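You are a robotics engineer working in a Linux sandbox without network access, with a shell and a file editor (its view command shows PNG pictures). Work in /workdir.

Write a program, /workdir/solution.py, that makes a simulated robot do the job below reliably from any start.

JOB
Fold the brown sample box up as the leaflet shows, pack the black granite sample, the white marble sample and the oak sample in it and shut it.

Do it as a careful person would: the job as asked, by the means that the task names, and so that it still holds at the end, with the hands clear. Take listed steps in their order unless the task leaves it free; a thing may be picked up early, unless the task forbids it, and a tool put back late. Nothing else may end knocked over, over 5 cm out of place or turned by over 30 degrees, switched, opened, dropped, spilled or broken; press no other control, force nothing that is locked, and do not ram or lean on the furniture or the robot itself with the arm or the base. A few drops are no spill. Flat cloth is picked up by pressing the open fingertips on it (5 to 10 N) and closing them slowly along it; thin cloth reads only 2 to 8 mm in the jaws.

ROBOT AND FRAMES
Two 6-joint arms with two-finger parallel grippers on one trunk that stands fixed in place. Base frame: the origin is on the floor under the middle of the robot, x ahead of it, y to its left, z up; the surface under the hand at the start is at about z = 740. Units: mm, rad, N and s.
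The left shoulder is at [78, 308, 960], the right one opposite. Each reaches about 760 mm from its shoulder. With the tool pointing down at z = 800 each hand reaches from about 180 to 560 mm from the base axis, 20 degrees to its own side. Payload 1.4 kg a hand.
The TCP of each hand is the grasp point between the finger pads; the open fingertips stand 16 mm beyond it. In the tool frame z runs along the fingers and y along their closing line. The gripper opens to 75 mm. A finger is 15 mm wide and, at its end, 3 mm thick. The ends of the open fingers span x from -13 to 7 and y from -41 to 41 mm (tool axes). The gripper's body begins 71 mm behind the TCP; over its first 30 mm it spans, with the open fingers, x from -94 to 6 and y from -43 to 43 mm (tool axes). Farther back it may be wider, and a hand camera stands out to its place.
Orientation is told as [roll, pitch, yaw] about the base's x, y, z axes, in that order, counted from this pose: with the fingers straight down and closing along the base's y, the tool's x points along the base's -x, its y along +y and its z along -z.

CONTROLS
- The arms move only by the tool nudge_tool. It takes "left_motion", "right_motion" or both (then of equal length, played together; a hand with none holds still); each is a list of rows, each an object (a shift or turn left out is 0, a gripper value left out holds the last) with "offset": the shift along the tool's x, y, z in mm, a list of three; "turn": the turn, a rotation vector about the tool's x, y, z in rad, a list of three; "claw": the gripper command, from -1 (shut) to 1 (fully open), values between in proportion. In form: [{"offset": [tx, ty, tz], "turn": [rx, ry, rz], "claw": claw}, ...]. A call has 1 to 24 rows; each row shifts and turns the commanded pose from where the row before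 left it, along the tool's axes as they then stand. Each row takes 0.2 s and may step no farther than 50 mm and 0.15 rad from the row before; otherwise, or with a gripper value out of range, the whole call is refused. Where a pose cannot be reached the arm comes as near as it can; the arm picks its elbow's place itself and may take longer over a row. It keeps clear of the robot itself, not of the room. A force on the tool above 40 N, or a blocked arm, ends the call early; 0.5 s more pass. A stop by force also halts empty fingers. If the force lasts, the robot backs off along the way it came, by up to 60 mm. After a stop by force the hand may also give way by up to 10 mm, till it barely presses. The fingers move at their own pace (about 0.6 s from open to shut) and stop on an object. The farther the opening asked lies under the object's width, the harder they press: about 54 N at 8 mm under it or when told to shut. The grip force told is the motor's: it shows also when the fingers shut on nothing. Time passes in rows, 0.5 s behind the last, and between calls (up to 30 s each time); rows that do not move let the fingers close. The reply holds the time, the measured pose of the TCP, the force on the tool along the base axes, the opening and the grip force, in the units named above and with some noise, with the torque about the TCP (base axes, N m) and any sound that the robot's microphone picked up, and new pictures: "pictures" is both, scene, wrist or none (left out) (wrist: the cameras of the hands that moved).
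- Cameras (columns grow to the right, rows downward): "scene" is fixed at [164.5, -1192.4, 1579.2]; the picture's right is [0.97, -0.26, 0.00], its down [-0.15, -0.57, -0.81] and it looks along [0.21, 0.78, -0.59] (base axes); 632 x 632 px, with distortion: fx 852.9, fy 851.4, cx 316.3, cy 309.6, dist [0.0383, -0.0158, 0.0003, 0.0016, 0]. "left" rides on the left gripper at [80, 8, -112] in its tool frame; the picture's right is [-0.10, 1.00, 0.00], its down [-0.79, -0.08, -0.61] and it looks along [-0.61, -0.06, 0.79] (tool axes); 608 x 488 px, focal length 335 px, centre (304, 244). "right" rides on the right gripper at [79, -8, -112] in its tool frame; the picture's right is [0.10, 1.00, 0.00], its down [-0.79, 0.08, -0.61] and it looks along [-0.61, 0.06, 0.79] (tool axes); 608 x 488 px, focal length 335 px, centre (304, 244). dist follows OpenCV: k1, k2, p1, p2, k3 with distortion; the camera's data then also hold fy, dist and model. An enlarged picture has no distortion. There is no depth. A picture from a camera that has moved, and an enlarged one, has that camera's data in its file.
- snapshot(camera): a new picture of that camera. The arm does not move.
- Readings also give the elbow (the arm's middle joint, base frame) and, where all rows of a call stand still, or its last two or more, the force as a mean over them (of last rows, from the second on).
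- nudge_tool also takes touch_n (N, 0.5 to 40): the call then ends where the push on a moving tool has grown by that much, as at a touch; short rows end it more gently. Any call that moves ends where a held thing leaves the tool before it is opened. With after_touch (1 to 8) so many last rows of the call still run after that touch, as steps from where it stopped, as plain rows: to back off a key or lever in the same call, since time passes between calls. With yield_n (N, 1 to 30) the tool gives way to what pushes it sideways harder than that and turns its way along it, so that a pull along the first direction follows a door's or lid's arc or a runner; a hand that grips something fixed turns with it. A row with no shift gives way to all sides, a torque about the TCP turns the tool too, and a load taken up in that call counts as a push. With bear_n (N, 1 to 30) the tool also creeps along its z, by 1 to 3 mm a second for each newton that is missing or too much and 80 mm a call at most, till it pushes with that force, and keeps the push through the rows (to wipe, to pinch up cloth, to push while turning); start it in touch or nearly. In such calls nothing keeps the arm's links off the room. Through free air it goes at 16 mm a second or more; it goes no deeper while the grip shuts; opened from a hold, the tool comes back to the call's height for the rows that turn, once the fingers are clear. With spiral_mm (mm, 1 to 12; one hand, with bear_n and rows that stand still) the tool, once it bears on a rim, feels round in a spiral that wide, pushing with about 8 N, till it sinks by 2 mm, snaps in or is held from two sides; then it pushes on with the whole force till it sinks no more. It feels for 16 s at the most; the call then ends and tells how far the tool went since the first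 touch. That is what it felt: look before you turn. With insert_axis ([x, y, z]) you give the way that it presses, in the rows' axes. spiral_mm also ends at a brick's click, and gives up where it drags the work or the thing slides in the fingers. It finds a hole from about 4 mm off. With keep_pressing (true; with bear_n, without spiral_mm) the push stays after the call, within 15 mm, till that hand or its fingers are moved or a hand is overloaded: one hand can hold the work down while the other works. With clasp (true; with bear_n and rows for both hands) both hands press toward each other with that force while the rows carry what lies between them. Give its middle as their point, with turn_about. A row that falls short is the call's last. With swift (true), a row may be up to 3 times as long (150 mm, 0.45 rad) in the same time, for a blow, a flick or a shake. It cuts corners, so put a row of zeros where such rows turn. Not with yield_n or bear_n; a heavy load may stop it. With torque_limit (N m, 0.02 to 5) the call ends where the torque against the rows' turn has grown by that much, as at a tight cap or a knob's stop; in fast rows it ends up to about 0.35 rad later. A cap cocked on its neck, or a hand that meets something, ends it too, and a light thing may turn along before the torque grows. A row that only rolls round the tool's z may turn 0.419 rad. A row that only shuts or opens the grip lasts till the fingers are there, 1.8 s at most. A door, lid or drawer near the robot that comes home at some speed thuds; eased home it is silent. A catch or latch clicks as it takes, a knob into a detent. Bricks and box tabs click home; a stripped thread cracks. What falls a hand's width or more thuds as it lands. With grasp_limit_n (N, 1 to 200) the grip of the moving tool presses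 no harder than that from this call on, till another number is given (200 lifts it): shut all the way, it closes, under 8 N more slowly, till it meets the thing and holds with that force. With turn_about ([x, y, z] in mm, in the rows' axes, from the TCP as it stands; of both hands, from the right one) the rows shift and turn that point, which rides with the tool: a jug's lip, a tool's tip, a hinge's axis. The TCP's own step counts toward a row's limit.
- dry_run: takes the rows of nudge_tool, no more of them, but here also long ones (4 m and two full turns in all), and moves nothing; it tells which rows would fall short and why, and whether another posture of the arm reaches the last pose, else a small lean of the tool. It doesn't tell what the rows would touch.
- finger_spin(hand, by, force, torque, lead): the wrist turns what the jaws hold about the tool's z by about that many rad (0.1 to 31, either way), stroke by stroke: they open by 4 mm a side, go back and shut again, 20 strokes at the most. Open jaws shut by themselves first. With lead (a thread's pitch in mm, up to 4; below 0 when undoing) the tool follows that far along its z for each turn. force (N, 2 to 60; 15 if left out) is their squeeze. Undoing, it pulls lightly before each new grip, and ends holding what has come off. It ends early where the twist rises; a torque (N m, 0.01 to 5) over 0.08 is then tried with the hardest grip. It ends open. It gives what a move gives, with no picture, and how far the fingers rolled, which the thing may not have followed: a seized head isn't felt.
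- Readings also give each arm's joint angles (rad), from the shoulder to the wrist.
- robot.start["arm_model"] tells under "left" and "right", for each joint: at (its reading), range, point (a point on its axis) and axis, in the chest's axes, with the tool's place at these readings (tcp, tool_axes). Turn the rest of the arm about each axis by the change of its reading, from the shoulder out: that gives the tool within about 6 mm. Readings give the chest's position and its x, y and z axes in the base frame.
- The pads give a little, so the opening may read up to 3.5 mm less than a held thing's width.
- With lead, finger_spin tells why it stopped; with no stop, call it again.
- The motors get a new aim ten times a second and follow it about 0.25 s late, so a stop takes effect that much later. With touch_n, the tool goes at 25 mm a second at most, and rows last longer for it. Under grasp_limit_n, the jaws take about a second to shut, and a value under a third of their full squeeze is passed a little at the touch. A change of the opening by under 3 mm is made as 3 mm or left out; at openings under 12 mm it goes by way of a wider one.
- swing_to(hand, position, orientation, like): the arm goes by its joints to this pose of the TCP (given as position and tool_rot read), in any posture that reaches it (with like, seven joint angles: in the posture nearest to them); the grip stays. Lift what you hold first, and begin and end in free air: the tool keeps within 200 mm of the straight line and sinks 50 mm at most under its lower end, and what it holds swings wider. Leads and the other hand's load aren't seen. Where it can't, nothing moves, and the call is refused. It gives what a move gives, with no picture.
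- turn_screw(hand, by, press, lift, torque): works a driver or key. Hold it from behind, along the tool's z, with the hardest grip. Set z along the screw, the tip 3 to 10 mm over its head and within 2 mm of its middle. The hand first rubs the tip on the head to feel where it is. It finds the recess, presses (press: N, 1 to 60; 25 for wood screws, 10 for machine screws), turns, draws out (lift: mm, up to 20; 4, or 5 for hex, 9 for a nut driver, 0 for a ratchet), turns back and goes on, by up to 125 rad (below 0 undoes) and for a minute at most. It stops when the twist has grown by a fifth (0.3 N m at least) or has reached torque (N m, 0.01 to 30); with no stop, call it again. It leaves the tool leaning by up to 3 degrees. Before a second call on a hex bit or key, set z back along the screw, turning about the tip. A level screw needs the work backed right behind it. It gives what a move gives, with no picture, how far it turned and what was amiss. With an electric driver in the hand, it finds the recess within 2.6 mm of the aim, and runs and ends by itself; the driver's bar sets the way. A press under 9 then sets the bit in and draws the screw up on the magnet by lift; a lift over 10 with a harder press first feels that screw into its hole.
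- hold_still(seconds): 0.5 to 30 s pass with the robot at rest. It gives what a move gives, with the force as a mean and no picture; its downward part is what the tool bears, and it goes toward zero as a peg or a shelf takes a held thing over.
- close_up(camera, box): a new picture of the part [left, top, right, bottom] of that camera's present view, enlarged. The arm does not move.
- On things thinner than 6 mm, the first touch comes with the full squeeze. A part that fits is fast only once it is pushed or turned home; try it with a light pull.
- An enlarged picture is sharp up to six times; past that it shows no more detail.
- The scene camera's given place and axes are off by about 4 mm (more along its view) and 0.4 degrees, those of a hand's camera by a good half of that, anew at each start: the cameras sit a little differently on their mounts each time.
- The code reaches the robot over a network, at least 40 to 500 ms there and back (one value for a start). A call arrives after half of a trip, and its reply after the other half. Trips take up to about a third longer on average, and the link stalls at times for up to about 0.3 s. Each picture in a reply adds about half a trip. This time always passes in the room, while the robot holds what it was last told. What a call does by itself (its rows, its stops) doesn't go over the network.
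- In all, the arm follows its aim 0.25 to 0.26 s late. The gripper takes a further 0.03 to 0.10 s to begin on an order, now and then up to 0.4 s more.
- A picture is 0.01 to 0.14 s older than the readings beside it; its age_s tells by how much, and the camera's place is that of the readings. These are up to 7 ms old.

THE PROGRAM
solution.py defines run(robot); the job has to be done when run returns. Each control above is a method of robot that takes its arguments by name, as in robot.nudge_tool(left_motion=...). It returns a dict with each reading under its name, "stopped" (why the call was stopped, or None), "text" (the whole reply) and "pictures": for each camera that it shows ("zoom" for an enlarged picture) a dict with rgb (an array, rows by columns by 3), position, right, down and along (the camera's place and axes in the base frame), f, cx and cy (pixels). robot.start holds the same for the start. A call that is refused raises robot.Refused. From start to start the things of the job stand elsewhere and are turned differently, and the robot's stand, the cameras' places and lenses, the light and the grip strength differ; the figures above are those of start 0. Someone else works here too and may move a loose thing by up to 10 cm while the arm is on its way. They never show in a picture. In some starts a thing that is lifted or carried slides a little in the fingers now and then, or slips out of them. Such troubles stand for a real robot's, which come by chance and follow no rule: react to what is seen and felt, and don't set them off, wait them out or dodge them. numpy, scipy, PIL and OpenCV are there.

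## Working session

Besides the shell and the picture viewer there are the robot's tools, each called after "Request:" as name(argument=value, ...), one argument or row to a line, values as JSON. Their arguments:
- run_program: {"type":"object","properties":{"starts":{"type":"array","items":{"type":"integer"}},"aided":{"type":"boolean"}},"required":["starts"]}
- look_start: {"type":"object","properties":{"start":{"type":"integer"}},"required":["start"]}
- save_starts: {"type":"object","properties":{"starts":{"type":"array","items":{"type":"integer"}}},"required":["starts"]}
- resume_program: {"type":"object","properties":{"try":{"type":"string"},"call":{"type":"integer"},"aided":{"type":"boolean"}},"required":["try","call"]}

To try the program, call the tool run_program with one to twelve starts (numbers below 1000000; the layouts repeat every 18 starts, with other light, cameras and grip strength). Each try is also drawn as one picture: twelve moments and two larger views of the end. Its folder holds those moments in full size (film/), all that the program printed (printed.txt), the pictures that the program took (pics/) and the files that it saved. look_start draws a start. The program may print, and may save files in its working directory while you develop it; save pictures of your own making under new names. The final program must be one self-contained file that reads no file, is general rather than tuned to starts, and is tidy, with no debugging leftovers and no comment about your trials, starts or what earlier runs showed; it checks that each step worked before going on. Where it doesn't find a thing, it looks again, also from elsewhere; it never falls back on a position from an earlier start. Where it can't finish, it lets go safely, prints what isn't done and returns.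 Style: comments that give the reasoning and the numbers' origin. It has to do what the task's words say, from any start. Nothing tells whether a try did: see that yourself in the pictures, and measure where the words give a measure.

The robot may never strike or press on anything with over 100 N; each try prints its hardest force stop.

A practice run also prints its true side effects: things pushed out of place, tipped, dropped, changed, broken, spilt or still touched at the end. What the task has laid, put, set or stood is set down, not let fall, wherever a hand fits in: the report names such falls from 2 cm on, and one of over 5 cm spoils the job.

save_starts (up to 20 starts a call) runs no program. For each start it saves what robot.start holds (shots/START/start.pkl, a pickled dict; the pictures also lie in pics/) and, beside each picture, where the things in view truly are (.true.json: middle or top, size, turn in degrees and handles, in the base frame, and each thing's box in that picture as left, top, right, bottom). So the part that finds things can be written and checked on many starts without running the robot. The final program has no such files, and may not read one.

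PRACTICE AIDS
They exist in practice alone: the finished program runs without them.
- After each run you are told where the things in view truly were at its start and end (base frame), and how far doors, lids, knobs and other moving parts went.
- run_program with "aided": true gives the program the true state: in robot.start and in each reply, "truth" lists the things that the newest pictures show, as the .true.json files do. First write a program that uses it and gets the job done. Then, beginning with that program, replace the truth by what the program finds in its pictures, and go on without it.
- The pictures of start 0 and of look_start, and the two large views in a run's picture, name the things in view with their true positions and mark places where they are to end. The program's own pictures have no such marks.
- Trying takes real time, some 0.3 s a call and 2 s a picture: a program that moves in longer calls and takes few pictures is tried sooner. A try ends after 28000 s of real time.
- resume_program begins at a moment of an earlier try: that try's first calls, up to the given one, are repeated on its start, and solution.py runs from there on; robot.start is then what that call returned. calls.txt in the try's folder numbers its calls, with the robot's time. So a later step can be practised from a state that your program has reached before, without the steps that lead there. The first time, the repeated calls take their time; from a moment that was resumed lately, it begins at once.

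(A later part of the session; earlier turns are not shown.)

```bash
cd /workdir && cat src/a_geo.py src/b_arm.py src/c_rig.py
```

```text
import math
import pickle
import re

import cv2
import numpy as np
from scipy.ndimage import map_coordinates
from scipy.optimize import least_squares
from scipy.spatial.transform import Rotation

np.set_printoptions(precision=1, suppress=True, linewidth=200)
A = np.array
DOWN = np.diag([-1.0, 1.0, -1.0])
HANDS = ("left", "right")
EX, EY, EZ = np.eye(3)


def rv(v):
    """Rotation matrix of a rotation vector."""
    x, y, z = v
    a = math.sqrt(x * x + y * y + z * z)
    if a < 1e-12:
        return np.eye(3)
    K = A([[0, -z, y], [z, 0, -x], [-y, x, 0]]) / a
    return np.eye(3) + math.sin(a) * K + (1 - math.cos(a)) * K @ K


def logr(R):
    """Rotation vector of a rotation matrix."""
    w = A([R[2, 1] - R[1, 2], R[0, 2] - R[2, 0], R[1, 0] - R[0, 1]]) / 2
    s, c = math.sqrt(w @ w), (R[0, 0] + R[1, 1] + R[2, 2] - 1) / 2
    if c < -0.99:
        return Rotation.from_matrix(R).as_rotvec()
    return w if s < 1e-9 else w * math.atan2(s, c) / s


def Rx(deg):
    return rv(EX * math.radians(deg))


def Ry(deg):
    return rv(EY * math.radians(deg))


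def Rz(deg):
    return rv(EZ * math.radians(deg))


def from_rpy(rpy):
    return Rotation.from_euler("xyz", rpy).as_matrix() @ DOWN


def to_rpy(R):
    return Rotation.from_matrix(R @ DOWN).as_euler("xyz")


def unit(v):
    return A(v, float) / np.linalg.norm(v)


def sind(deg):
    return math.sin(math.radians(deg))


def cosd(deg):
    return math.cos(math.radians(deg))


def cross(a, b):
    return a[..., [1, 2, 0]] * b[..., [2, 0, 1]] - a[..., [2, 0, 1]] * b[..., [1, 2, 0]]


# ---------------------------------------------------------------- one arm
JOINTS = [0, 1, 3, 4, 5, 6]  # the third reading is a dummy
# Link lengths, from robot.start["arm_model"] turned to all-zero readings.
SHOULDER_OUT, SHOULDER_Z, UPPER, FORE, FORE_BEND, WRIST = 20.0, 960.0, 264.0, 252.24, 0.2402, 74.0
ROLL_OFFSET, HAND, TIP = 44.0, 182.3, 16.0
KP = A([80, 80, 80, 10, 10, 10.0])
STICK = np.radians([0.33, 1.5, 0.9, 0.88, 0.83, 0.7])
DROOP = np.radians([0, -0.28, 0.0, -0.1, 0, 0])
BACKLASH = np.radians([0.14, 0.05, 0.04, 0.06, 0.10, 0.09])
SAG = np.radians([0, 0.08, 0.1, 0.25, 0.3, 0.1])
MASS = A([1.5, 1.0, 0.45, 0.4, 0.8])
LINK_RADII = A([36.0] * 5 + [46] + [40] + [35] * 5 + [45] + [38, 36, 36])
HAND_BALLS = A([[-44, 0, -181, 34], [-44, 0, -151, 30], [-44, 0, -121, 30]]
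               + [[x, y, -94, 13] for x in (-84, -45, -4) for y in (-31, 0, 31)]
               + [[5, 3, -133, 10], [30, 5, -132, 8], [55, 7, -131, 8], [84, 8, -133, 18]], float)
FINGER_BALLS = A([[0, 1, -4, 4], [-4, 2, -16, 8], [-12, 3, -36, 13], [-6, 8, -64, 13], [-36, 8, -60, 14], [-62, 9, -73, 11],
                  [-84, 9, -76, 10]], float)


def dot(a, b):
    return (a * b).sum(-1)


class Arm:
    """Kinematics; poses are those of the point midway between the fingertips. All of it takes stacks of poses."""

    def __init__(self, name, start):
        self.name, self.side = name, 1 if name == "left" else -1
        self.base = A([60.0, 300.0 * self.side, SHOULDER_Z])
        self.lim = A(start["arm_model"][name]["range"])[JOINTS]
        self.lim[2, 0] = 0.45
        cam = start["pictures"][name]
        R = from_rpy(start[name + "_tool_rot"])
        self.cam_p = R.T @ (cam["position"] - A(start[name + "_position"])) - TIP * EZ
        U, _, V = np.linalg.svd(R.T @ np.c_[cam["right"], cam["down"], cam["along"]])
        self.cam_R = U @ V
        self.cal = np.zeros(15)
        self.lag = np.zeros(6)
        self.q = A(start["arm_model"][name]["at"])[JOINTS]
        self.claw = 1.0
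        self.read(start)
        self.resync()

    def resync(self):
        self.cmd, self.aim, self.way, self.flex = self.q.copy(), self.q.copy(), np.zeros(6), np.zeros(6)
        self.synced, self.push = False, None

    def chain(self, q):
        """Tip, tool axes, and each joint's point and axis."""
        s = -self.side
        q = [q[..., i, None] for i in range(6)]
        out = np.cos(s * q[0]) * EX + np.sin(s * q[0]) * EY
        ey = np.cos(s * q[0]) * EY - np.sin(s * q[0]) * EX

        def way(a):
            return out * np.sin(a) + EZ * np.cos(a)
        pitch = q[1] + q[2] + q[3]
        P1 = self.base + SHOULDER_OUT * out
        P2 = P1 + UPPER * way(q[1])
        P3 = P2 + FORE * way(q[1] + q[2] - FORE_BEND)
        P4 = P3 + WRIST * way(pitch)
        ex = way(pitch + math.pi / 2)
        z = s * np.cos(q[4]) * ey + np.sin(q[4]) * way(pitch)
        x = ex * np.cos(q[5]) + s * cross(z, ex) * np.sin(q[5])
        return (P4 + ROLL_OFFSET * x + HAND * z, np.stack([x, cross(z, x), z], -1),
                np.stack([self.base + 0 * out, P1, P2, P3, P4, P4], -2), np.stack([s * EZ + 0 * out, ey, ey, ey, s * ex, s * z], -2))

    def fk(self, q):
        return self.chain(q)[:2]

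    def jac(self, q):
        p, R, P, W = self.chain(q)
        return np.vstack([cross(W, p - P).T, W.T])

    def bend(self, q, cal=None):
        """What the true joint angles have over the read ones: offsets, and sag under the links' weight."""
        cal = self.cal if cal is None else cal
        p, R, P, W = self.chain(q)
        com = np.concatenate([(P[..., 1:5, :] + P[..., 2:6, :]) / 2, (p + R @ [-44, 0, -116])[..., None, :]], -2)
        above = np.triu(np.ones((6, 6)))[:, 1:] * MASS * 9.81e-3
        d = above @ com - above.sum(1)[:, None] * P
        tau = W[..., 1] * d[..., 0] - W[..., 0] * d[..., 1]
        return cal[:6] + SAG * tau * (1 + cal[[12, 12, 13, 14, 14, 14]])

    def true(self, q=None):
        if q is None:
            return self.fk(self.q + self.bend(self.q) + self.lag - self.flex)
        return self.fk(q + self.bend(q))

    def camera(self, p, R, cal=None):
        cal = self.cal if cal is None else cal
        return p + R @ (self.cam_p + cal[6:9]), R @ rv(cal[9:12]) @ self.cam_R

    def ik(self, p, R):
        """Joint readings that truly give this pose, and how far (rad) they keep from their limits."""
        s = -self.side
        x, z = R[..., 0], R[..., 2]
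        w = p - ROLL_OFFSET * x - HAND * z - self.base
        az = np.arctan2(w[..., 1], w[..., 0])[..., None]
        out, ey = np.cos(az) * EX + np.sin(az) * EY, np.cos(az) * EY - np.sin(az) * EX
        pitch = np.arctan2(dot(z, out), z[..., 2]) % (2 * math.pi)
        ex = out * np.cos(pitch)[..., None] - EZ * np.sin(pitch)[..., None]
        r, h = dot(w, out) - SHOULDER_OUT - WRIST * np.sin(pitch), w[..., 2] - WRIST * np.cos(pitch)
        c = (r * r + h * h - UPPER ** 2 - FORE ** 2) / (2 * UPPER * FORE)
        elbow = np.arccos(np.clip(c, -1, 1))
        q1 = np.arctan2(r, h) - np.arctan2(FORE * np.sin(elbow), UPPER + FORE * np.cos(elbow))
        q = np.stack([s * az[..., 0], q1, elbow + FORE_BEND, pitch - q1 - elbow - FORE_BEND,
                      np.arccos(np.clip(s * dot(z, ey), -1, 1)), np.arctan2(s * dot(cross(z, ex), x), dot(ex, x))], -1)
        q = q - self.bend(q - self.cal[:6])
        return q, np.minimum(q - self.lim[:, 0], self.lim[:, 1] - q).min(-1) - np.maximum(c - 1, 0)

    def balls(self, q, width):
        """The arm as spheres (centres, radii): links, wrist motors, gripper, camera, fingers."""
        p, R, P, W = self.chain(q + self.cal[:6])
        P = [P[..., i, None, :] for i in range(6)]
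        fore, t = P[3] - P[2], np.linspace(0, 1, 7)[:, None]
        knee = P[3] - 245 / FORE * (fore * math.cos(FORE_BEND) + cross(W[..., 2, None, :], fore) * math.sin(FORE_BEND))
        motor = W[..., 4, None, :] * self.side
        finger = FINGER_BALLS + [0, width / 2, 0, 0]
        hand = np.vstack([HAND_BALLS * [1, self.side, 1, 1], finger, finger * [1, -1, 1, 1]])
        C = np.concatenate([P[1] + t[1:] * (P[2] - P[1]), knee + t * (P[3] - knee), (P[3] + P[4]) / 2 + 20 * motor,
                            P[4] + 39 * motor, P[4] + 64 * motor, hand[:, :3] @ np.swapaxes(R, -1, -2) + p[..., None, :]], -2)
        return C, np.r_[LINK_RADII, hand[:, 3]]

    def read(self, reply):
        # The pose is told more finely than the joint angles, so it refines them.
        q = A(reply[self.name + "_joint angles"])[JOINTS]
        p, R = self.fk(q)
        told = from_rpy(reply[self.name + "_tool_rot"])
        w = A([1, 1, 1, 500, 500, 500.0]) / 0.25
        e = np.r_[A(reply[self.name + "_position"]) + TIP * told[:, 2] - p, logr(told @ R.T)] * w
        J = self.jac(q) * w[:, None]
        q = q + np.linalg.solve(J.T @ J + np.eye(6) / 0.001 ** 2, J.T @ e)
        self.lag = np.clip(self.lag - (q - self.q), -BACKLASH, BACKLASH)
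        self.q = q
        self.width = reply[self.name + "_grip_width"]
        self.grip = reply[self.name + "_finger_force"]
        self.force = A(reply[self.name + "_wrist_force"])

    def tip(self):
        return self.true()[0]

    def load(self, q, push):
        """Joint torques (N m) with which the tip pushes so (N, and N mm)."""
        return np.zeros(6) if push is None else self.jac(q)[:len(push)].T @ push * 1e-3

    def command(self, q, push):
        """Joint command that brings the joints to q against their friction while the tip pushes."""
        torque = self.load(q, push)
        flex = 0.4 * SAG * torque
        self.way = np.clip(self.way + (q + flex - self.aim - self.flex) / np.radians(0.06), -1, 1)
        self.aim, self.flex = q, flex
        cmd = q + flex + self.way * STICK + DROOP + torque / KP
        return np.clip(cmd, self.lim[:, 0] - [0, 0, 0.12, 0, 0, 0] + 0.01, self.lim[:, 1] - 0.01)


# ---------------------------------------------------------------- both arms
TABLE = 740.0


def block(centre, half, R=np.eye(3)):
    return A(centre, float), A(half, float), R


PLATE = block([-20, 0, 822], [194, 420, 42])  # what the arms stand on, as far out as dry_run keeps the hands from it


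def claw_of(width):
    return width / 37.5 - 1


def other(h):
    return "left" if h == "right" else "right"


HEARD = []


class Failed(Exception):
    pass


class Rig:
    def __init__(self, robot):
        self.robot = robot
        self.arms = {h: Arm(h, robot.start) for h in HANDS}
        self.blocks = []
        self.rng = np.random.default_rng(0)
        self.calls = 0
        self.last = robot.start

    def call(self, name, **kw):
        self.calls += 1
        r = getattr(self.robot, name)(**kw)
        if "left_position" in r:
            for arm in self.arms.values():
                arm.read(r)
            self.last = r
            extra = [l[:250] for l in r["text"].split("\n") if not l.startswith(("t:", "left_", "right_", "chest", "left joints", "right joints"))]
            if extra:
                print("TEXT", self.calls, extra)
                if "click" in r["text"]: HEARD.append("click")
        return r

    def anchor(self, h):
        """Rows are relative to a commanded pose that is never told; swing_to sets it outright."""
        arm = self.arms[h]
        q = arm.q.copy()
        p, R = arm.fk(q)
        try:
            self.call("swing_to", hand=h, position=(p - TIP * R[:, 2]).tolist(), orientation=to_rpy(R).tolist(),
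                      like=np.insert(q, 2, 0).tolist())
        except self.robot.Refused:
            return
        arm.resync()
        arm.cmd, arm.synced = q, True

    def play(self, tracks, rest=1, holding=False, **kw):
        """tracks: hand -> list of (joints, claw, push), one a row. Tells whether all of it was played."""
        n = max(len(t) for t in tracks.values()) + rest
        tracks = {h: list(t) + [t[-1]] * (n - len(t)) for h, t in tracks.items()}
        cmds = {}
        for h, t in tracks.items():
            arm = self.arms[h]
            cmds[h] = A([arm.cmd] + [arm.command(q, f) for q, c, f in t])
            arm.cmd, arm.claw, arm.push = cmds[h][-1], *t[-1][1:]
        rows, step_of = {h: [] for h in tracks}, []
        for i in range(n):
            for parts in range(1, 99):
                new = {}
                for h, q in cmds.items():
                    p, R = self.arms[h].fk(np.linspace(q[i], q[i + 1], parts + 1))
                    p = p - TIP * R[..., 2]
                    new[h] = [{"offset": ((p[k + 1] - p[k]) @ R[k]).tolist(), "turn": logr(R[k].T @ R[k + 1]).tolist(),
                               "claw": float(tracks[h][i][1])} for k in range(parts)]
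                if all(np.linalg.norm(r["offset"]) < 48 and np.linalg.norm(r["turn"]) < 0.145 for rs in new.values() for r in rs):
                    break
            step_of += [i] * parts
            for h in tracks:
                rows[h] += new[h]
        size = math.ceil(len(step_of) / math.ceil(len(step_of) / 24))
        for i in range(0, len(step_of), size):
            r = self.call("nudge_tool", **{h + "_motion": rs[i:i + size] for h, rs in rows.items()}, **kw)
            if r["stopped"] or "out of reach" in r["text"]:
                pressing = {h: [(arm.aim, arm.claw, arm.push)] for h, arm in self.arms.items() if arm.push is not None}
                for arm in self.arms.values():
                    arm.resync()
                if "left the tool" not in r["text"]:
                    raise Failed("the move was cut short")
                if holding:
                    return False
                row = re.search(r"in row (\d+)", r["text"])
                k = step_of[min(i + (int(row[1]) - 1 if row else size), len(step_of) - 1)]
                return self.play(pressing | {h: t[k:] for h, t in tracks.items()}, rest=0, **kw)
        return True

    def line(self, h, poses, step=8.0, claw=None, push=None):
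        """Track that takes the fingertips in straight lines through poses [(tip, R), ...]."""
        arm = self.arms[h]
        p, R = arm.true(arm.aim)
        claw = arm.claw if claw is None else claw
        ps, Rs = [], []
        for p1, R1 in poses:
            w = logr(R1 @ R.T)
            n = max(1, math.ceil(max(np.linalg.norm(p1 - p), np.linalg.norm(w) * 200) / step - 0.01))
            ps += [p + (p1 - p) * k / n for k in range(1, n + 1)]
            Rs += [rv(w * k / n) @ R for k in range(1, n + 1)]
            p, R = A(p1, float), R1
        q, room = arm.ik(A(ps), A(Rs))
        if room.min() < 0:
            print("REACH", h, p, np.degrees(q[room.argmin()]))
        return [(qk, claw, push) for qk in np.clip(q, arm.lim[:, 0], arm.lim[:, 1])]

    def go(self, h, p, R, step=8.0, claw=None, push=None, **kw):
        return self.play({h: self.line(h, [(A(p, float), R)], step, claw, push)}, **kw)

    def gap(self, h, q, width, others=None, blocks=(), fingers=True, fixed=True):
        """Least distance from the arm at q to the other arm (at others: joints and width), the plate and the blocks."""
        C, r = self.arms[h].balls(q, width)
        mate = self.arms[other(h)]
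        out = np.full(C.shape[:-2], 999.0)
        for qo, wo in [(mate.aim, mate.width)] if others is None else others:
            Co, ro = mate.balls(qo, wo)
            d2 = dot(C, C)[..., None] + dot(Co, Co)[..., None, :] - 2 * C @ np.swapaxes(Co, -1, -2)
            out = np.minimum(out, (np.sqrt(np.maximum(d2, 0)) - r[:, None] - ro).min((-1, -2)) - 20)
        n = None if fingers else -2 * len(FINGER_BALLS)
        for k, (centre, half, R) in enumerate([PLATE, *self.blocks, *blocks] if fixed else []):
            part = slice(6, n if k > len(self.blocks) else None)
            d = np.maximum(np.abs((C[..., part, :] - centre) @ R) - half, 0)
            out = np.minimum(out, (np.sqrt(dot(d, d)) - r[part]).min(-1))
        return out

    def route(self, h, goal, width, blocks=()):
        """Joint path to goal that keeps 12 mm clear, or as clear as its ends: straight, or by random via points."""
        arm = self.arms[h]
        start = arm.aim
        blocks = [block([0, 0, TABLE - 20], [2000, 2000, 45]), *blocks]
        need = min(12, self.gap(h, A([start, goal]), width, blocks=blocks).min() - 2)

        def free(a, b):
            t = np.linspace(0, 1, 24)[:, None, None]
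            return self.gap(h, a + t * (b - a), width, blocks=blocks).min(0) >= need
        if free(start[None], goal[None])[0]:
            return [goal]
        pace = A([400, 400, 400, 200, 200, 100])
        for spread in (0.2, 0.35, 0.5, 0.7):
            t = self.rng.uniform(0, 1, (60, 1))
            via = np.clip(start + t * (goal - start) + self.rng.normal(0, spread, (60, 6)), arm.lim[:, 0] + 0.1, arm.lim[:, 1] - 0.1)
            first, second = via[free(start[None], via)], via[free(via, goal[None])]
            options = [[a, goal] for a in first if (a == second).all(1).any()]
            if not options and len(second):
                options = [[a, b, goal] for a in first[:12] for b in second[free(a[None], second)]]
            if options:
                return min(options, key=lambda o: np.linalg.norm(np.diff([start] + o, axis=0) * pace, axis=1).sum())
        raise Failed("no free way for the %s arm" % h)

    def travel(self, h, goal, claw=None, blocks=(), rest=1):
        arm = self.arms[h]
        claw = arm.claw if claw is None else claw
        track, q = [], arm.aim
        for q1 in self.route(h, goal, max(arm.width, (claw + 1) * 37.5), blocks):
            n = max(1, math.ceil((np.abs(q1 - q) * [400, 400, 400, 300, 250, 250]).max() / 35))
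            track += [(qk, claw, None) for qk in np.linspace(q, q1, n + 1)[1:]]
            q = q1
        return self.play({h: track}, rest=rest)

    def error(self, h):
        arm = self.arms[h]
        return arm.tip() - arm.true(arm.aim)[0]
```

```bash
cd /workdir && cat src/d_box.py src/e_vis.py src/x_dev.py
```

```text
# ---------------------------------------------------------------- the box
# Box frame: origin on the table under the middle of the base, y toward the front wall, x away from the robot.
CARD = 3.0
SHAPES = {  # name: parent, middle of the crease, way out from it, outline; all as they lie in the flat blank
    "base": (None, (0, 0), (0, 1), [(-91.5, -81.5), (91.5, -81.5), (91.5, 81.5), (-91.5, 81.5)]),
    "front": ("base", (0, 81.5), (0, 1), [(-92.5, 81.5), (92.5, 81.5), (92.5, 128.5), (-92.5, 128.5)]),
    "top": ("front", (0, 128.5), (0, 1), [(-88.2, 128.5), (88.2, 128.5), (88.2, 135.5), (-88.2, 135.5)]),
    "inner": ("top", (0, 135.5), (0, 1), [(-88.2, 135.5), (88.2, 135.5), (85.4, 181.3), (-85.4, 181.3)]),
    "back": ("base", (0, -81.5), (0, -1), [(-91, -128.5), (91, -128.5), (91, -81.5), (-91, -81.5)]),
    "lid": ("back", (0, -128.5), (0, -1), [(-86.8, -281.8), (86.8, -281.8), (86.8, -128.5), (-86.8, -128.5)]),
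    "flap": ("lid", (0, -281.8), (0, -1), [(-70, -319.6), (70, -319.6), (81.5, -281.8), (-81.5, -281.8)]),
    "far side": ("base", (91.5, 0), (1, 0), [(91.5, -78.5), (138, -78.5), (138, 78.5), (91.5, 78.5)]),
    "far front ear": ("far side", (115, 78), (0, 1), [(94.6, 78), (136, 78), (136, 119), (126, 138.8), (94.6, 138.8)]),
    "far back ear": ("far side", (115, -78), (0, -1), [(94.6, -131.5), (126, -131.5), (136, -112.5), (136, -78), (94.6, -78)]),
    "far wing": ("lid", (86.5, -205), (1, 0), [(86.5, -275), (125, -259.8), (125, -177.3), (119.3, -165.6), (110.3, -150.5),
                                               (102, -140.5), (93.3, -135.2), (86.5, -135)]),
}
for _name, (_parent, _at, _out, _outline) in list(SHAPES.items()):
    if "far" in _name:
        SHAPES[_name.replace("far", "near")] = (_parent.replace("far", "near"), (-_at[0], _at[1]), (-_out[0], _out[1]),
                                                [(-x, y) for x, y in _outline[::-1]])


class Panel:
    """A panel's own axes: u out from its crease, v along the crease, w the way it folds (the face inside the box)."""

    def __init__(self, name):
        self.parent, at, out, outline = SHAPES[name]
        self.at = A([*at, CARD / 2])
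        self.axes = np.c_[A([*out, 0.0]), A([-out[1], out[0], 0.0]), EZ]
        self.outline = (A(outline) - at) @ self.axes[:2, :2]
        self.lo, self.hi = self.outline.min(0), self.outline.max(0)
        self.length = self.hi[0]


PANELS = {name: Panel(name) for name in SHAPES}


class Box:
    """Where the box stands (x, y, turn in degrees) and how far each crease is folded."""

    def __init__(self, pose, angles=None, table=TABLE):
        self.pose, self.table = A(pose, float), table
        self.angles = {name: 0.0 for name in PANELS} | (angles or {})
        self.o, self.R = A([pose[0], pose[1], table]), Rz(pose[2])
        self.frames = {}
        for name, panel in PANELS.items():
            if panel.parent:
                o, R = self.frames[panel.parent]
                parent = PANELS[panel.parent]
                o, R = o + R @ ((panel.at - parent.at) @ parent.axes), R @ parent.axes.T
            else:
                o, R = self.o + panel.at, self.R
            self.frames[name] = o, R @ panel.axes @ Ry(-self.angles[name])

    def folded(self, angles):
        return Box(self.pose, self.angles | angles, self.table)

    def at(self, x, y, z=0.0):
        return self.o + self.R @ [x, y, z]

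    def on(self, name, u, v=0.0, w=0.0):
        o, R = self.frames[name]
        return o + R @ [u, v, w]

    def blocks(self, without=()):
        """The panels that stand up from the table."""
        out = []
        for name, panel in PANELS.items():
            if name not in without and self.on(name, panel.length)[2] > self.table + 8:
                out.append(block(self.on(name, *(panel.lo + panel.hi) / 2), [*(panel.hi - panel.lo) / 2, CARD / 2], self.frames[name][1]))
        return out


# ---------------------------------------------------------------- cameras
class Cam:
    def __init__(self, pic, p=None, R=None):
        self.rgb = pic["rgb"]
        self.p = A(pic["position"], float) if p is None else p
        self.R = np.c_[pic["right"], pic["down"], pic["along"]] if R is None else R
        self.f = A([pic["f"], pic.get("fy", pic["f"])])
        self.c = A([pic["cx"], pic["cy"]])
        self.dist = pic.get("dist")

    def project(self, P, p=None, R=None):
        d = (P - (self.p if p is None else p)) @ (self.R if R is None else R)
        xy = d[..., :2] / np.maximum(d[..., 2:], 1.0)
        if self.dist is not None:
            k1, k2, p1, p2, k3 = self.dist
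            x, y = xy[..., 0], xy[..., 1]
            r2 = np.minimum(x * x + y * y, 1.0)
            g = 1 + r2 * (k1 + r2 * (k2 + r2 * k3))
            xy = np.stack([x * g + 2 * p1 * x * y + p2 * (r2 + 2 * x * x),
                           y * g + p1 * (r2 + 2 * y * y) + 2 * p2 * x * y], -1)
        return self.c + self.f * xy


HALF = [(0, 181.3), (33.4, 181.3), (34.7, 184.5), (66, 184.5), (67.4, 181.3), (85.4, 181.3), (88.2, 135.5), (88.2, 128.5),
        (92.5, 128.5), (92.5, 87), (91.5, 81.5), (91.5, 78.5), (94.6, 78.5), (94.6, 138.8), (126, 138.8), (136, 119),
        (136, 78.5), (138, 78.5), (138, -78.5), (136, -78.5), (136, -112.5), (126, -131.5), (94.6, -131.5), (94.6, -78.5),
        (91, -78.5), (91, -128.5), (86.8, -128.5), (86.8, -135), (93.3, -135.2), (102, -140.5), (110.3, -150.5),
        (119.3, -165.6), (125, -177.3), (125, -259.8), (87.5, -275), (86.8, -281.8), (81.5, -282), (70, -319.6), (0, -319.6)]
OUTLINE = A(HALF + [(-x, y) for x, y in HALF[::-1]])
SLOT = A([(32, 73.6), (68.6, 73.6), (68.6, 78.3), (32, 78.3), (32, 73.6)])


def outline_samples(step=4):
    P, N = [], []
    for poly in (OUTLINE, SLOT, SLOT[::-1] * [-1, 1]):
        for a, b in zip(poly[:-1], poly[1:]):
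            L = np.linalg.norm(b - a)
            if L >= 6:
                t = (b - a) / L
                for s in np.linspace(2, L - 2, max(1, int(L / step))):
                    P.append([*(a + t * s), 3.0])
                    N.append([-t[1], t[0], 0])
    return A(P), A(N)


def box_frame(pose):
    return A([pose[0], pose[1], TABLE]), Rz(pose[2])


def hand_mask(h):
    m = np.zeros((488, 608), np.uint8)
    cv2.fillPoly(m, [A([(0, 400), (60, 300), (150, 245), (195, 175), (232, 175), (230, 330), (365, 330), (365, 185), (415, 185),
                        (580, 370), (500, 488), (0, 488)])], 1)
    return m if h == "right" else m[:, ::-1].copy()


def match_outline(cam, pose, mask, reach):
    P0, N = outline_samples()
    o, Rb = box_frame(pose)
    P, N = P0 @ Rb.T + o, N @ Rb.T
    f = cam.rgb.astype(np.float32)
    F = cv2.GaussianBlur(f[..., 0] - f[..., 2], (0, 0), 0.7)
    H, W = F.shape
    uv = cam.project(P)
    t = cam.project(P + np.cross(N, EZ)) - uv
    n = np.c_[-t[:, 1], t[:, 0]] / (np.linalg.norm(t, axis=1)[:, None] + 1e-9)
    n *= np.sign(((cam.project(P + N) - uv) * n).sum(1))[:, None]
    ok = (uv > 5).all(1) & (uv < [W - 5, H - 5]).all(1) & ((P - cam.p) @ cam.R[:, 2] > 30)
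    s = np.arange(-reach - 1, reach + 1.01, 0.25)
    q = uv[:, None] + s[None, :, None] * n[:, None]
    v = map_coordinates(F, [q[..., 1] - 0.5, q[..., 0] - 0.5], order=1, mode="nearest")
    g, s = v[:, :-4] - v[:, 4:], s[2:-2]
    m = map_coordinates(mask, [q[..., 1], q[..., 0]], order=0, mode="nearest")[:, 2:-2]
    g = g * (m == 0)
    ok &= (m[:, len(s) // 2] == 0) & (g.max(1) > 8)
    w = np.clip(g - 0.6 * g.max(1)[:, None], 0, None) * (np.abs(s - s[g.argmax(1)][:, None]) < 2)
    at = uv + ((w * s).sum(1) / (w.sum(1) + 1e-9))[:, None] * n
    return P0[ok], at[ok], n[ok]


def locate_camera(cam, pose, mask, reaches=(40, 30, 20, 12, 6, 3, 2, 2)):
    p0, R0 = cam.p, cam.R
    o, Rb = box_frame(pose)
    x = np.zeros(6)
    for reach in reaches:
        P, at, n = match_outline(cam, pose, mask, reach)
        Pw = P @ Rb.T + o

        def res(x):
            return np.r_[((cam.project(Pw, p0 + x[:3], rv(x[3:]) @ R0) - at) * n).sum(1), x[:3] / 60 * reach, x[3:] / 0.3 * reach]
        r = least_squares(res, x, loss="cauchy", f_scale=max(0.4, reach / 4), x_scale=[1, 1, 1, .003, .003, .003], max_nfev=12)
        x = r.x
        cam.p, cam.R = p0 + x[:3], rv(x[3:]) @ R0
    e = np.abs(r.fun[:-6])
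    good = e < 1.0
    return P[good], at[good], n[good], np.median(e) if len(e) else 9


CAL_SIGMA = np.r_[np.radians([0.7, 1, 1, 2.2, 2, 2]), 2.3, 2.3, 2.3, np.radians([0.25] * 3), 0.5, 0.7, 0.7]


def calibrate(rig, shots, pose):
    """shots: (hand, q, lag, cam, P, at, n)."""
    infos = []
    o, Rb = box_frame(pose)
    for h, q, lag, cam, P, at, n, pose_k in shots:
        ok, Rk = box_frame(pose_k)
        pc, Rc = Rk.T @ (cam.p - ok), Rk.T @ cam.R
        def res(x):
            return ((cam.project(P, pc + x[:3], rv(x[3:]) @ Rc) - at) * n).sum(1)
        J = A([(res(d) - res(d * 0)) / d.sum() for d in np.diag([.1] * 3 + [3e-4] * 3)]).T
        C = np.linalg.inv(J.T @ J / 1.0 ** 2 + 1e-6 * np.eye(6)) + np.diag([0.6] * 3 + [0.002] * 3) ** 2
        infos.append((pc, Rc, np.linalg.cholesky(np.linalg.inv(C)).T))

    def res(x):
        o, Rb = box_frame(x[30:33])
        out = [x[:30] / np.r_[CAL_SIGMA, CAL_SIGMA], (x[30:33] - pose) / 30]
        for s, (pc, Rc, L) in zip(shots, infos):
            arm = rig.arms[s[0]]
            cal = x[:15] if s[0] == "left" else x[15:30]
            p, R = arm.camera(*arm.fk(s[1] + arm.bend(s[1], cal) + s[2]), cal)
            out.append(L @ np.r_[Rb.T @ (p - o) - pc, logr(Rb.T @ R @ Rc.T)])
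        return np.concatenate(out)
    x0 = np.r_[rig.arms["left"].cal, rig.arms["right"].cal, pose]
    r = least_squares(res, x0, loss="soft_l1", f_scale=2.0, x_scale=np.r_[CAL_SIGMA, CAL_SIGMA, 1, 1, 1])
    rig.arms["left"].cal, rig.arms["right"].cal = r.x[:15], r.x[15:30]
    return r.x[30:33], r.fun[33:].reshape(-1, 6)


# ---------------------------------------------------------------- dev helpers
def truth(rig):
    return {t["name"].replace("brown sample box ", ""): t for t in rig.last.get("truth", [])}
def angles(rig):
    return {k: v["now"] for k, v in truth(rig).items() if "now" in v and abs(v["now"]) > 0.4}
def true_box(rig):
    b = truth(rig).get("brown sample box")
    return None if b is None else (b["centre"], (b["yaw"]) % 360 - 180, b["tilt"])
def save(rig, name, **kw):
    d = {k: v for k, v in rig.__dict__.items() if k not in ("robot", "last", "arms", "box")}
    if hasattr(rig, "box"): d["box"] = (rig.box.pose, rig.box.angles, rig.box.table)
    pickle.dump((d, {h: a.__dict__ for h, a in rig.arms.items()}, kw), open(name + ".pkl", "wb"))
    print("CHECKPOINT", name, rig.calls)
def load(robot, path):
    d, arms, kw = pickle.load(open("/workdir/runs/" + path + ".pkl", "rb"))
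    rig = Rig.__new__(Rig); rig.__dict__.update(d); rig.arms = {}
    for h, a in arms.items():
        rig.arms[h] = Arm.__new__(Arm); rig.arms[h].flex = np.zeros(6); rig.arms[h].synced = False; rig.arms[h].push = None; rig.arms[h].__dict__.update(a)
    rig.robot, rig.last = robot, robot.start
    if "box" in d: rig.box = Box(*d["box"])
    return rig, kw
def zoom(rig, P, half=60):
    u, v = Cam(rig.scene).project(A(P, float))
    u = min(max(u, half), 632 - half); v = min(max(v, half), 632 - half)
    r = rig.call("close_up", camera="scene", box=[int(u - half), int(v - half), int(u + half), int(v + half)])
    if "truth" in r: rig.last = r
    return r
def park(rig, h):
    arm = rig.arms[h]
    rig.travel(h, arm.ik(A([260, 400 * arm.side, 915.]), Rz(25 * arm.side) @ DOWN)[0])
def dev_calibrate(rig):
    rig.scene = dict(rig.robot.start["pictures"]["scene"]); rig.scene["rgb"] = None
    c, th, _ = true_box(rig)
    pose = A([c[0], c[1], th], float)
    shots = []
    for h in HANDS: rig.anchor(h)
    park(rig, "left")
    for h, sg in (("right", -1), ("left", 1)):
        arm = rig.arms[h]
        for dx, dy, z, pitch, lean, roll in [(-30, -40, 910, -5, 0, 0), (-30, -40, 865, -10, 20, 70), (-30, -20, 835, -25, -20, 0), (-30, -40, 865, -10, -15, -70), (-30, 0, 825, 0, 15, -20)]:
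            p = A([c[0] + dx, c[1] + dy, z])
            if h == 'left': p += [-20, 60, 0]; pitch -= 12
            az = math.degrees(math.atan2(p[1] - 300 * sg, p[0] - 60))
            q, e = arm.ik(p, Rz(az) @ Ry(pitch) @ Rx(lean) @ Rz(roll) @ DOWN)
            rig.travel(h, np.clip(q, arm.lim[:, 0] + .05, arm.lim[:, 1] - .05), rest=3)
            e0 = rig.error(h); qq, lag = arm.q.copy(), arm.lag.copy()
            r = rig.call("snapshot", camera=h)
            cam = Cam(r["pictures"][h], *arm.camera(*arm.true()))
            P, at, n, e = locate_camera(cam, pose, hand_mask(h))
            cam.rgb = None
            print(h[0], len(P), round(e, 2), e0, end=' ')
            if len(P) > 80 and e < 0.4: shots.append((h, qq, lag, cam, P, at, n, pose))
        park(rig, h)
    pose2, e = calibrate(rig, shots, pose)
    print("pose", pose, pose2, "res", np.round(e.std(0), 2))
    rig.pose = pose2
def tool(z, y):
    z = unit(z); y = unit(y - z * (y @ z))
    return np.c_[np.cross(y, z), y, z]
def montage(name, ims, cols=4, size=400):
    if not ims: return
    ims = [cv2.resize(i, (size, size * i.shape[0] // i.shape[1]), interpolation=cv2.INTER_AREA) for i in ims]
    ims = [np.pad(i, ((0, size - i.shape[0]), (0, 0), (0, 0))) for i in ims]
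    while len(ims) % cols: ims.append(ims[0] * 0)
    cv2.imwrite(name + ".png", np.vstack([np.hstack(ims[i:i + cols]) for i in range(0, len(ims), cols)])[..., ::-1])

TRUE_NAME = {n: n.replace("far", "left").replace("near", "right") for n in PANELS}
TRUE_NAME.update({"front": "front wall", "top": "wall top", "inner": "inner wall", "back": "back wall", "flap": "lid flap", "far wing": "left lid wing", "near wing": "right lid wing"})
def tbox(rig, pic=True):
    """box from truth, shifted into the arms' frame"""
    if pic: zoom(rig, [*rig.box.pose[:2], 760] if hasattr(rig, 'box') else [350, -80, 740], 170)
    T = truth(rig)
    old = getattr(rig, 'box', None)
    ang = dict(old.angles) if old else {}
    ang.update({n: T[t]["now"] for n, t in TRUE_NAME.items() if t in T})
    c, th, tilt = true_box(rig) or (old.pose - rig.delta[:3], old.pose[2] - rig.delta[2], 0)
    b = Box([c[0], c[1], th], ang)
    # refine the turn from the far-off panels' middles
    a, w = 0, 1.0 * 100 ** 2
    for n in ("lid", "flap", "far wing", "near wing", "inner", "far side", "near side", "front", "back"):
        if TRUE_NAME[n] in T and n not in ("far wing", "near wing") and abs(ang.get(n, 0)) < 1:
            m = b.on(n, *(PANELS[n].lo + PANELS[n].hi) / 2) - b.o; t = A(T[TRUE_NAME[n]]["centre"]) - b.o
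            a += m[0] * t[1] - m[1] * t[0]; w += m[0] ** 2 + m[1] ** 2
    rig.box = Box(A([c[0], c[1], th + math.degrees(a / w)]) + rig.delta[:3], ang, TABLE + rig.delta[3])
    return rig.box
def show(rig, tag=""):
    b = tbox(rig)
    print(tag, b.pose, {k: round(v) for k, v in b.angles.items() if abs(v) > 1}, 'tilt', true_box(rig)[2], 'call', rig.calls)
    return b
IMS = []
def snap(rig, P, half=70): IMS.append(zoom(rig, P, half)['pictures']['zoom']['rgb'])
def short(rig): return {n: round(truth(rig)[t]["now"]) for n, t in TRUE_NAME.items() if t in truth(rig) and abs(truth(rig)[t]["now"]) > 1}

def dev_ground(rig, edge=190, foot=((630, 160), (665, -265)), board=(464, 290, -103)):
    rig.firm = depth_map(GRID[..., 0] > edge)
    a, b = A(foot, float); t = unit(b - a); n = A([-t[1], t[0]])
    d = GRID[..., :2] - a
    taken = (d @ n > 0) & (d @ t > 0) & (d @ t < np.linalg.norm(b - a))
    taken |= (np.abs((GRID - [*board[:2], TABLE]) @ Rz(board[2])) < [50, 130, 1]).all(-1)
    rig.clear = depth_map(~taken)
def fold_flat(rig, name, want, top, dwell):
    for k in range(5):
        b = tbox(rig)
        if b.angles[name] >= want: break
        stroke(rig, b, name, top, dwell if b.angles[name] > 25 else 1)
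def fake(rig, pose=None, **kw): pass
```

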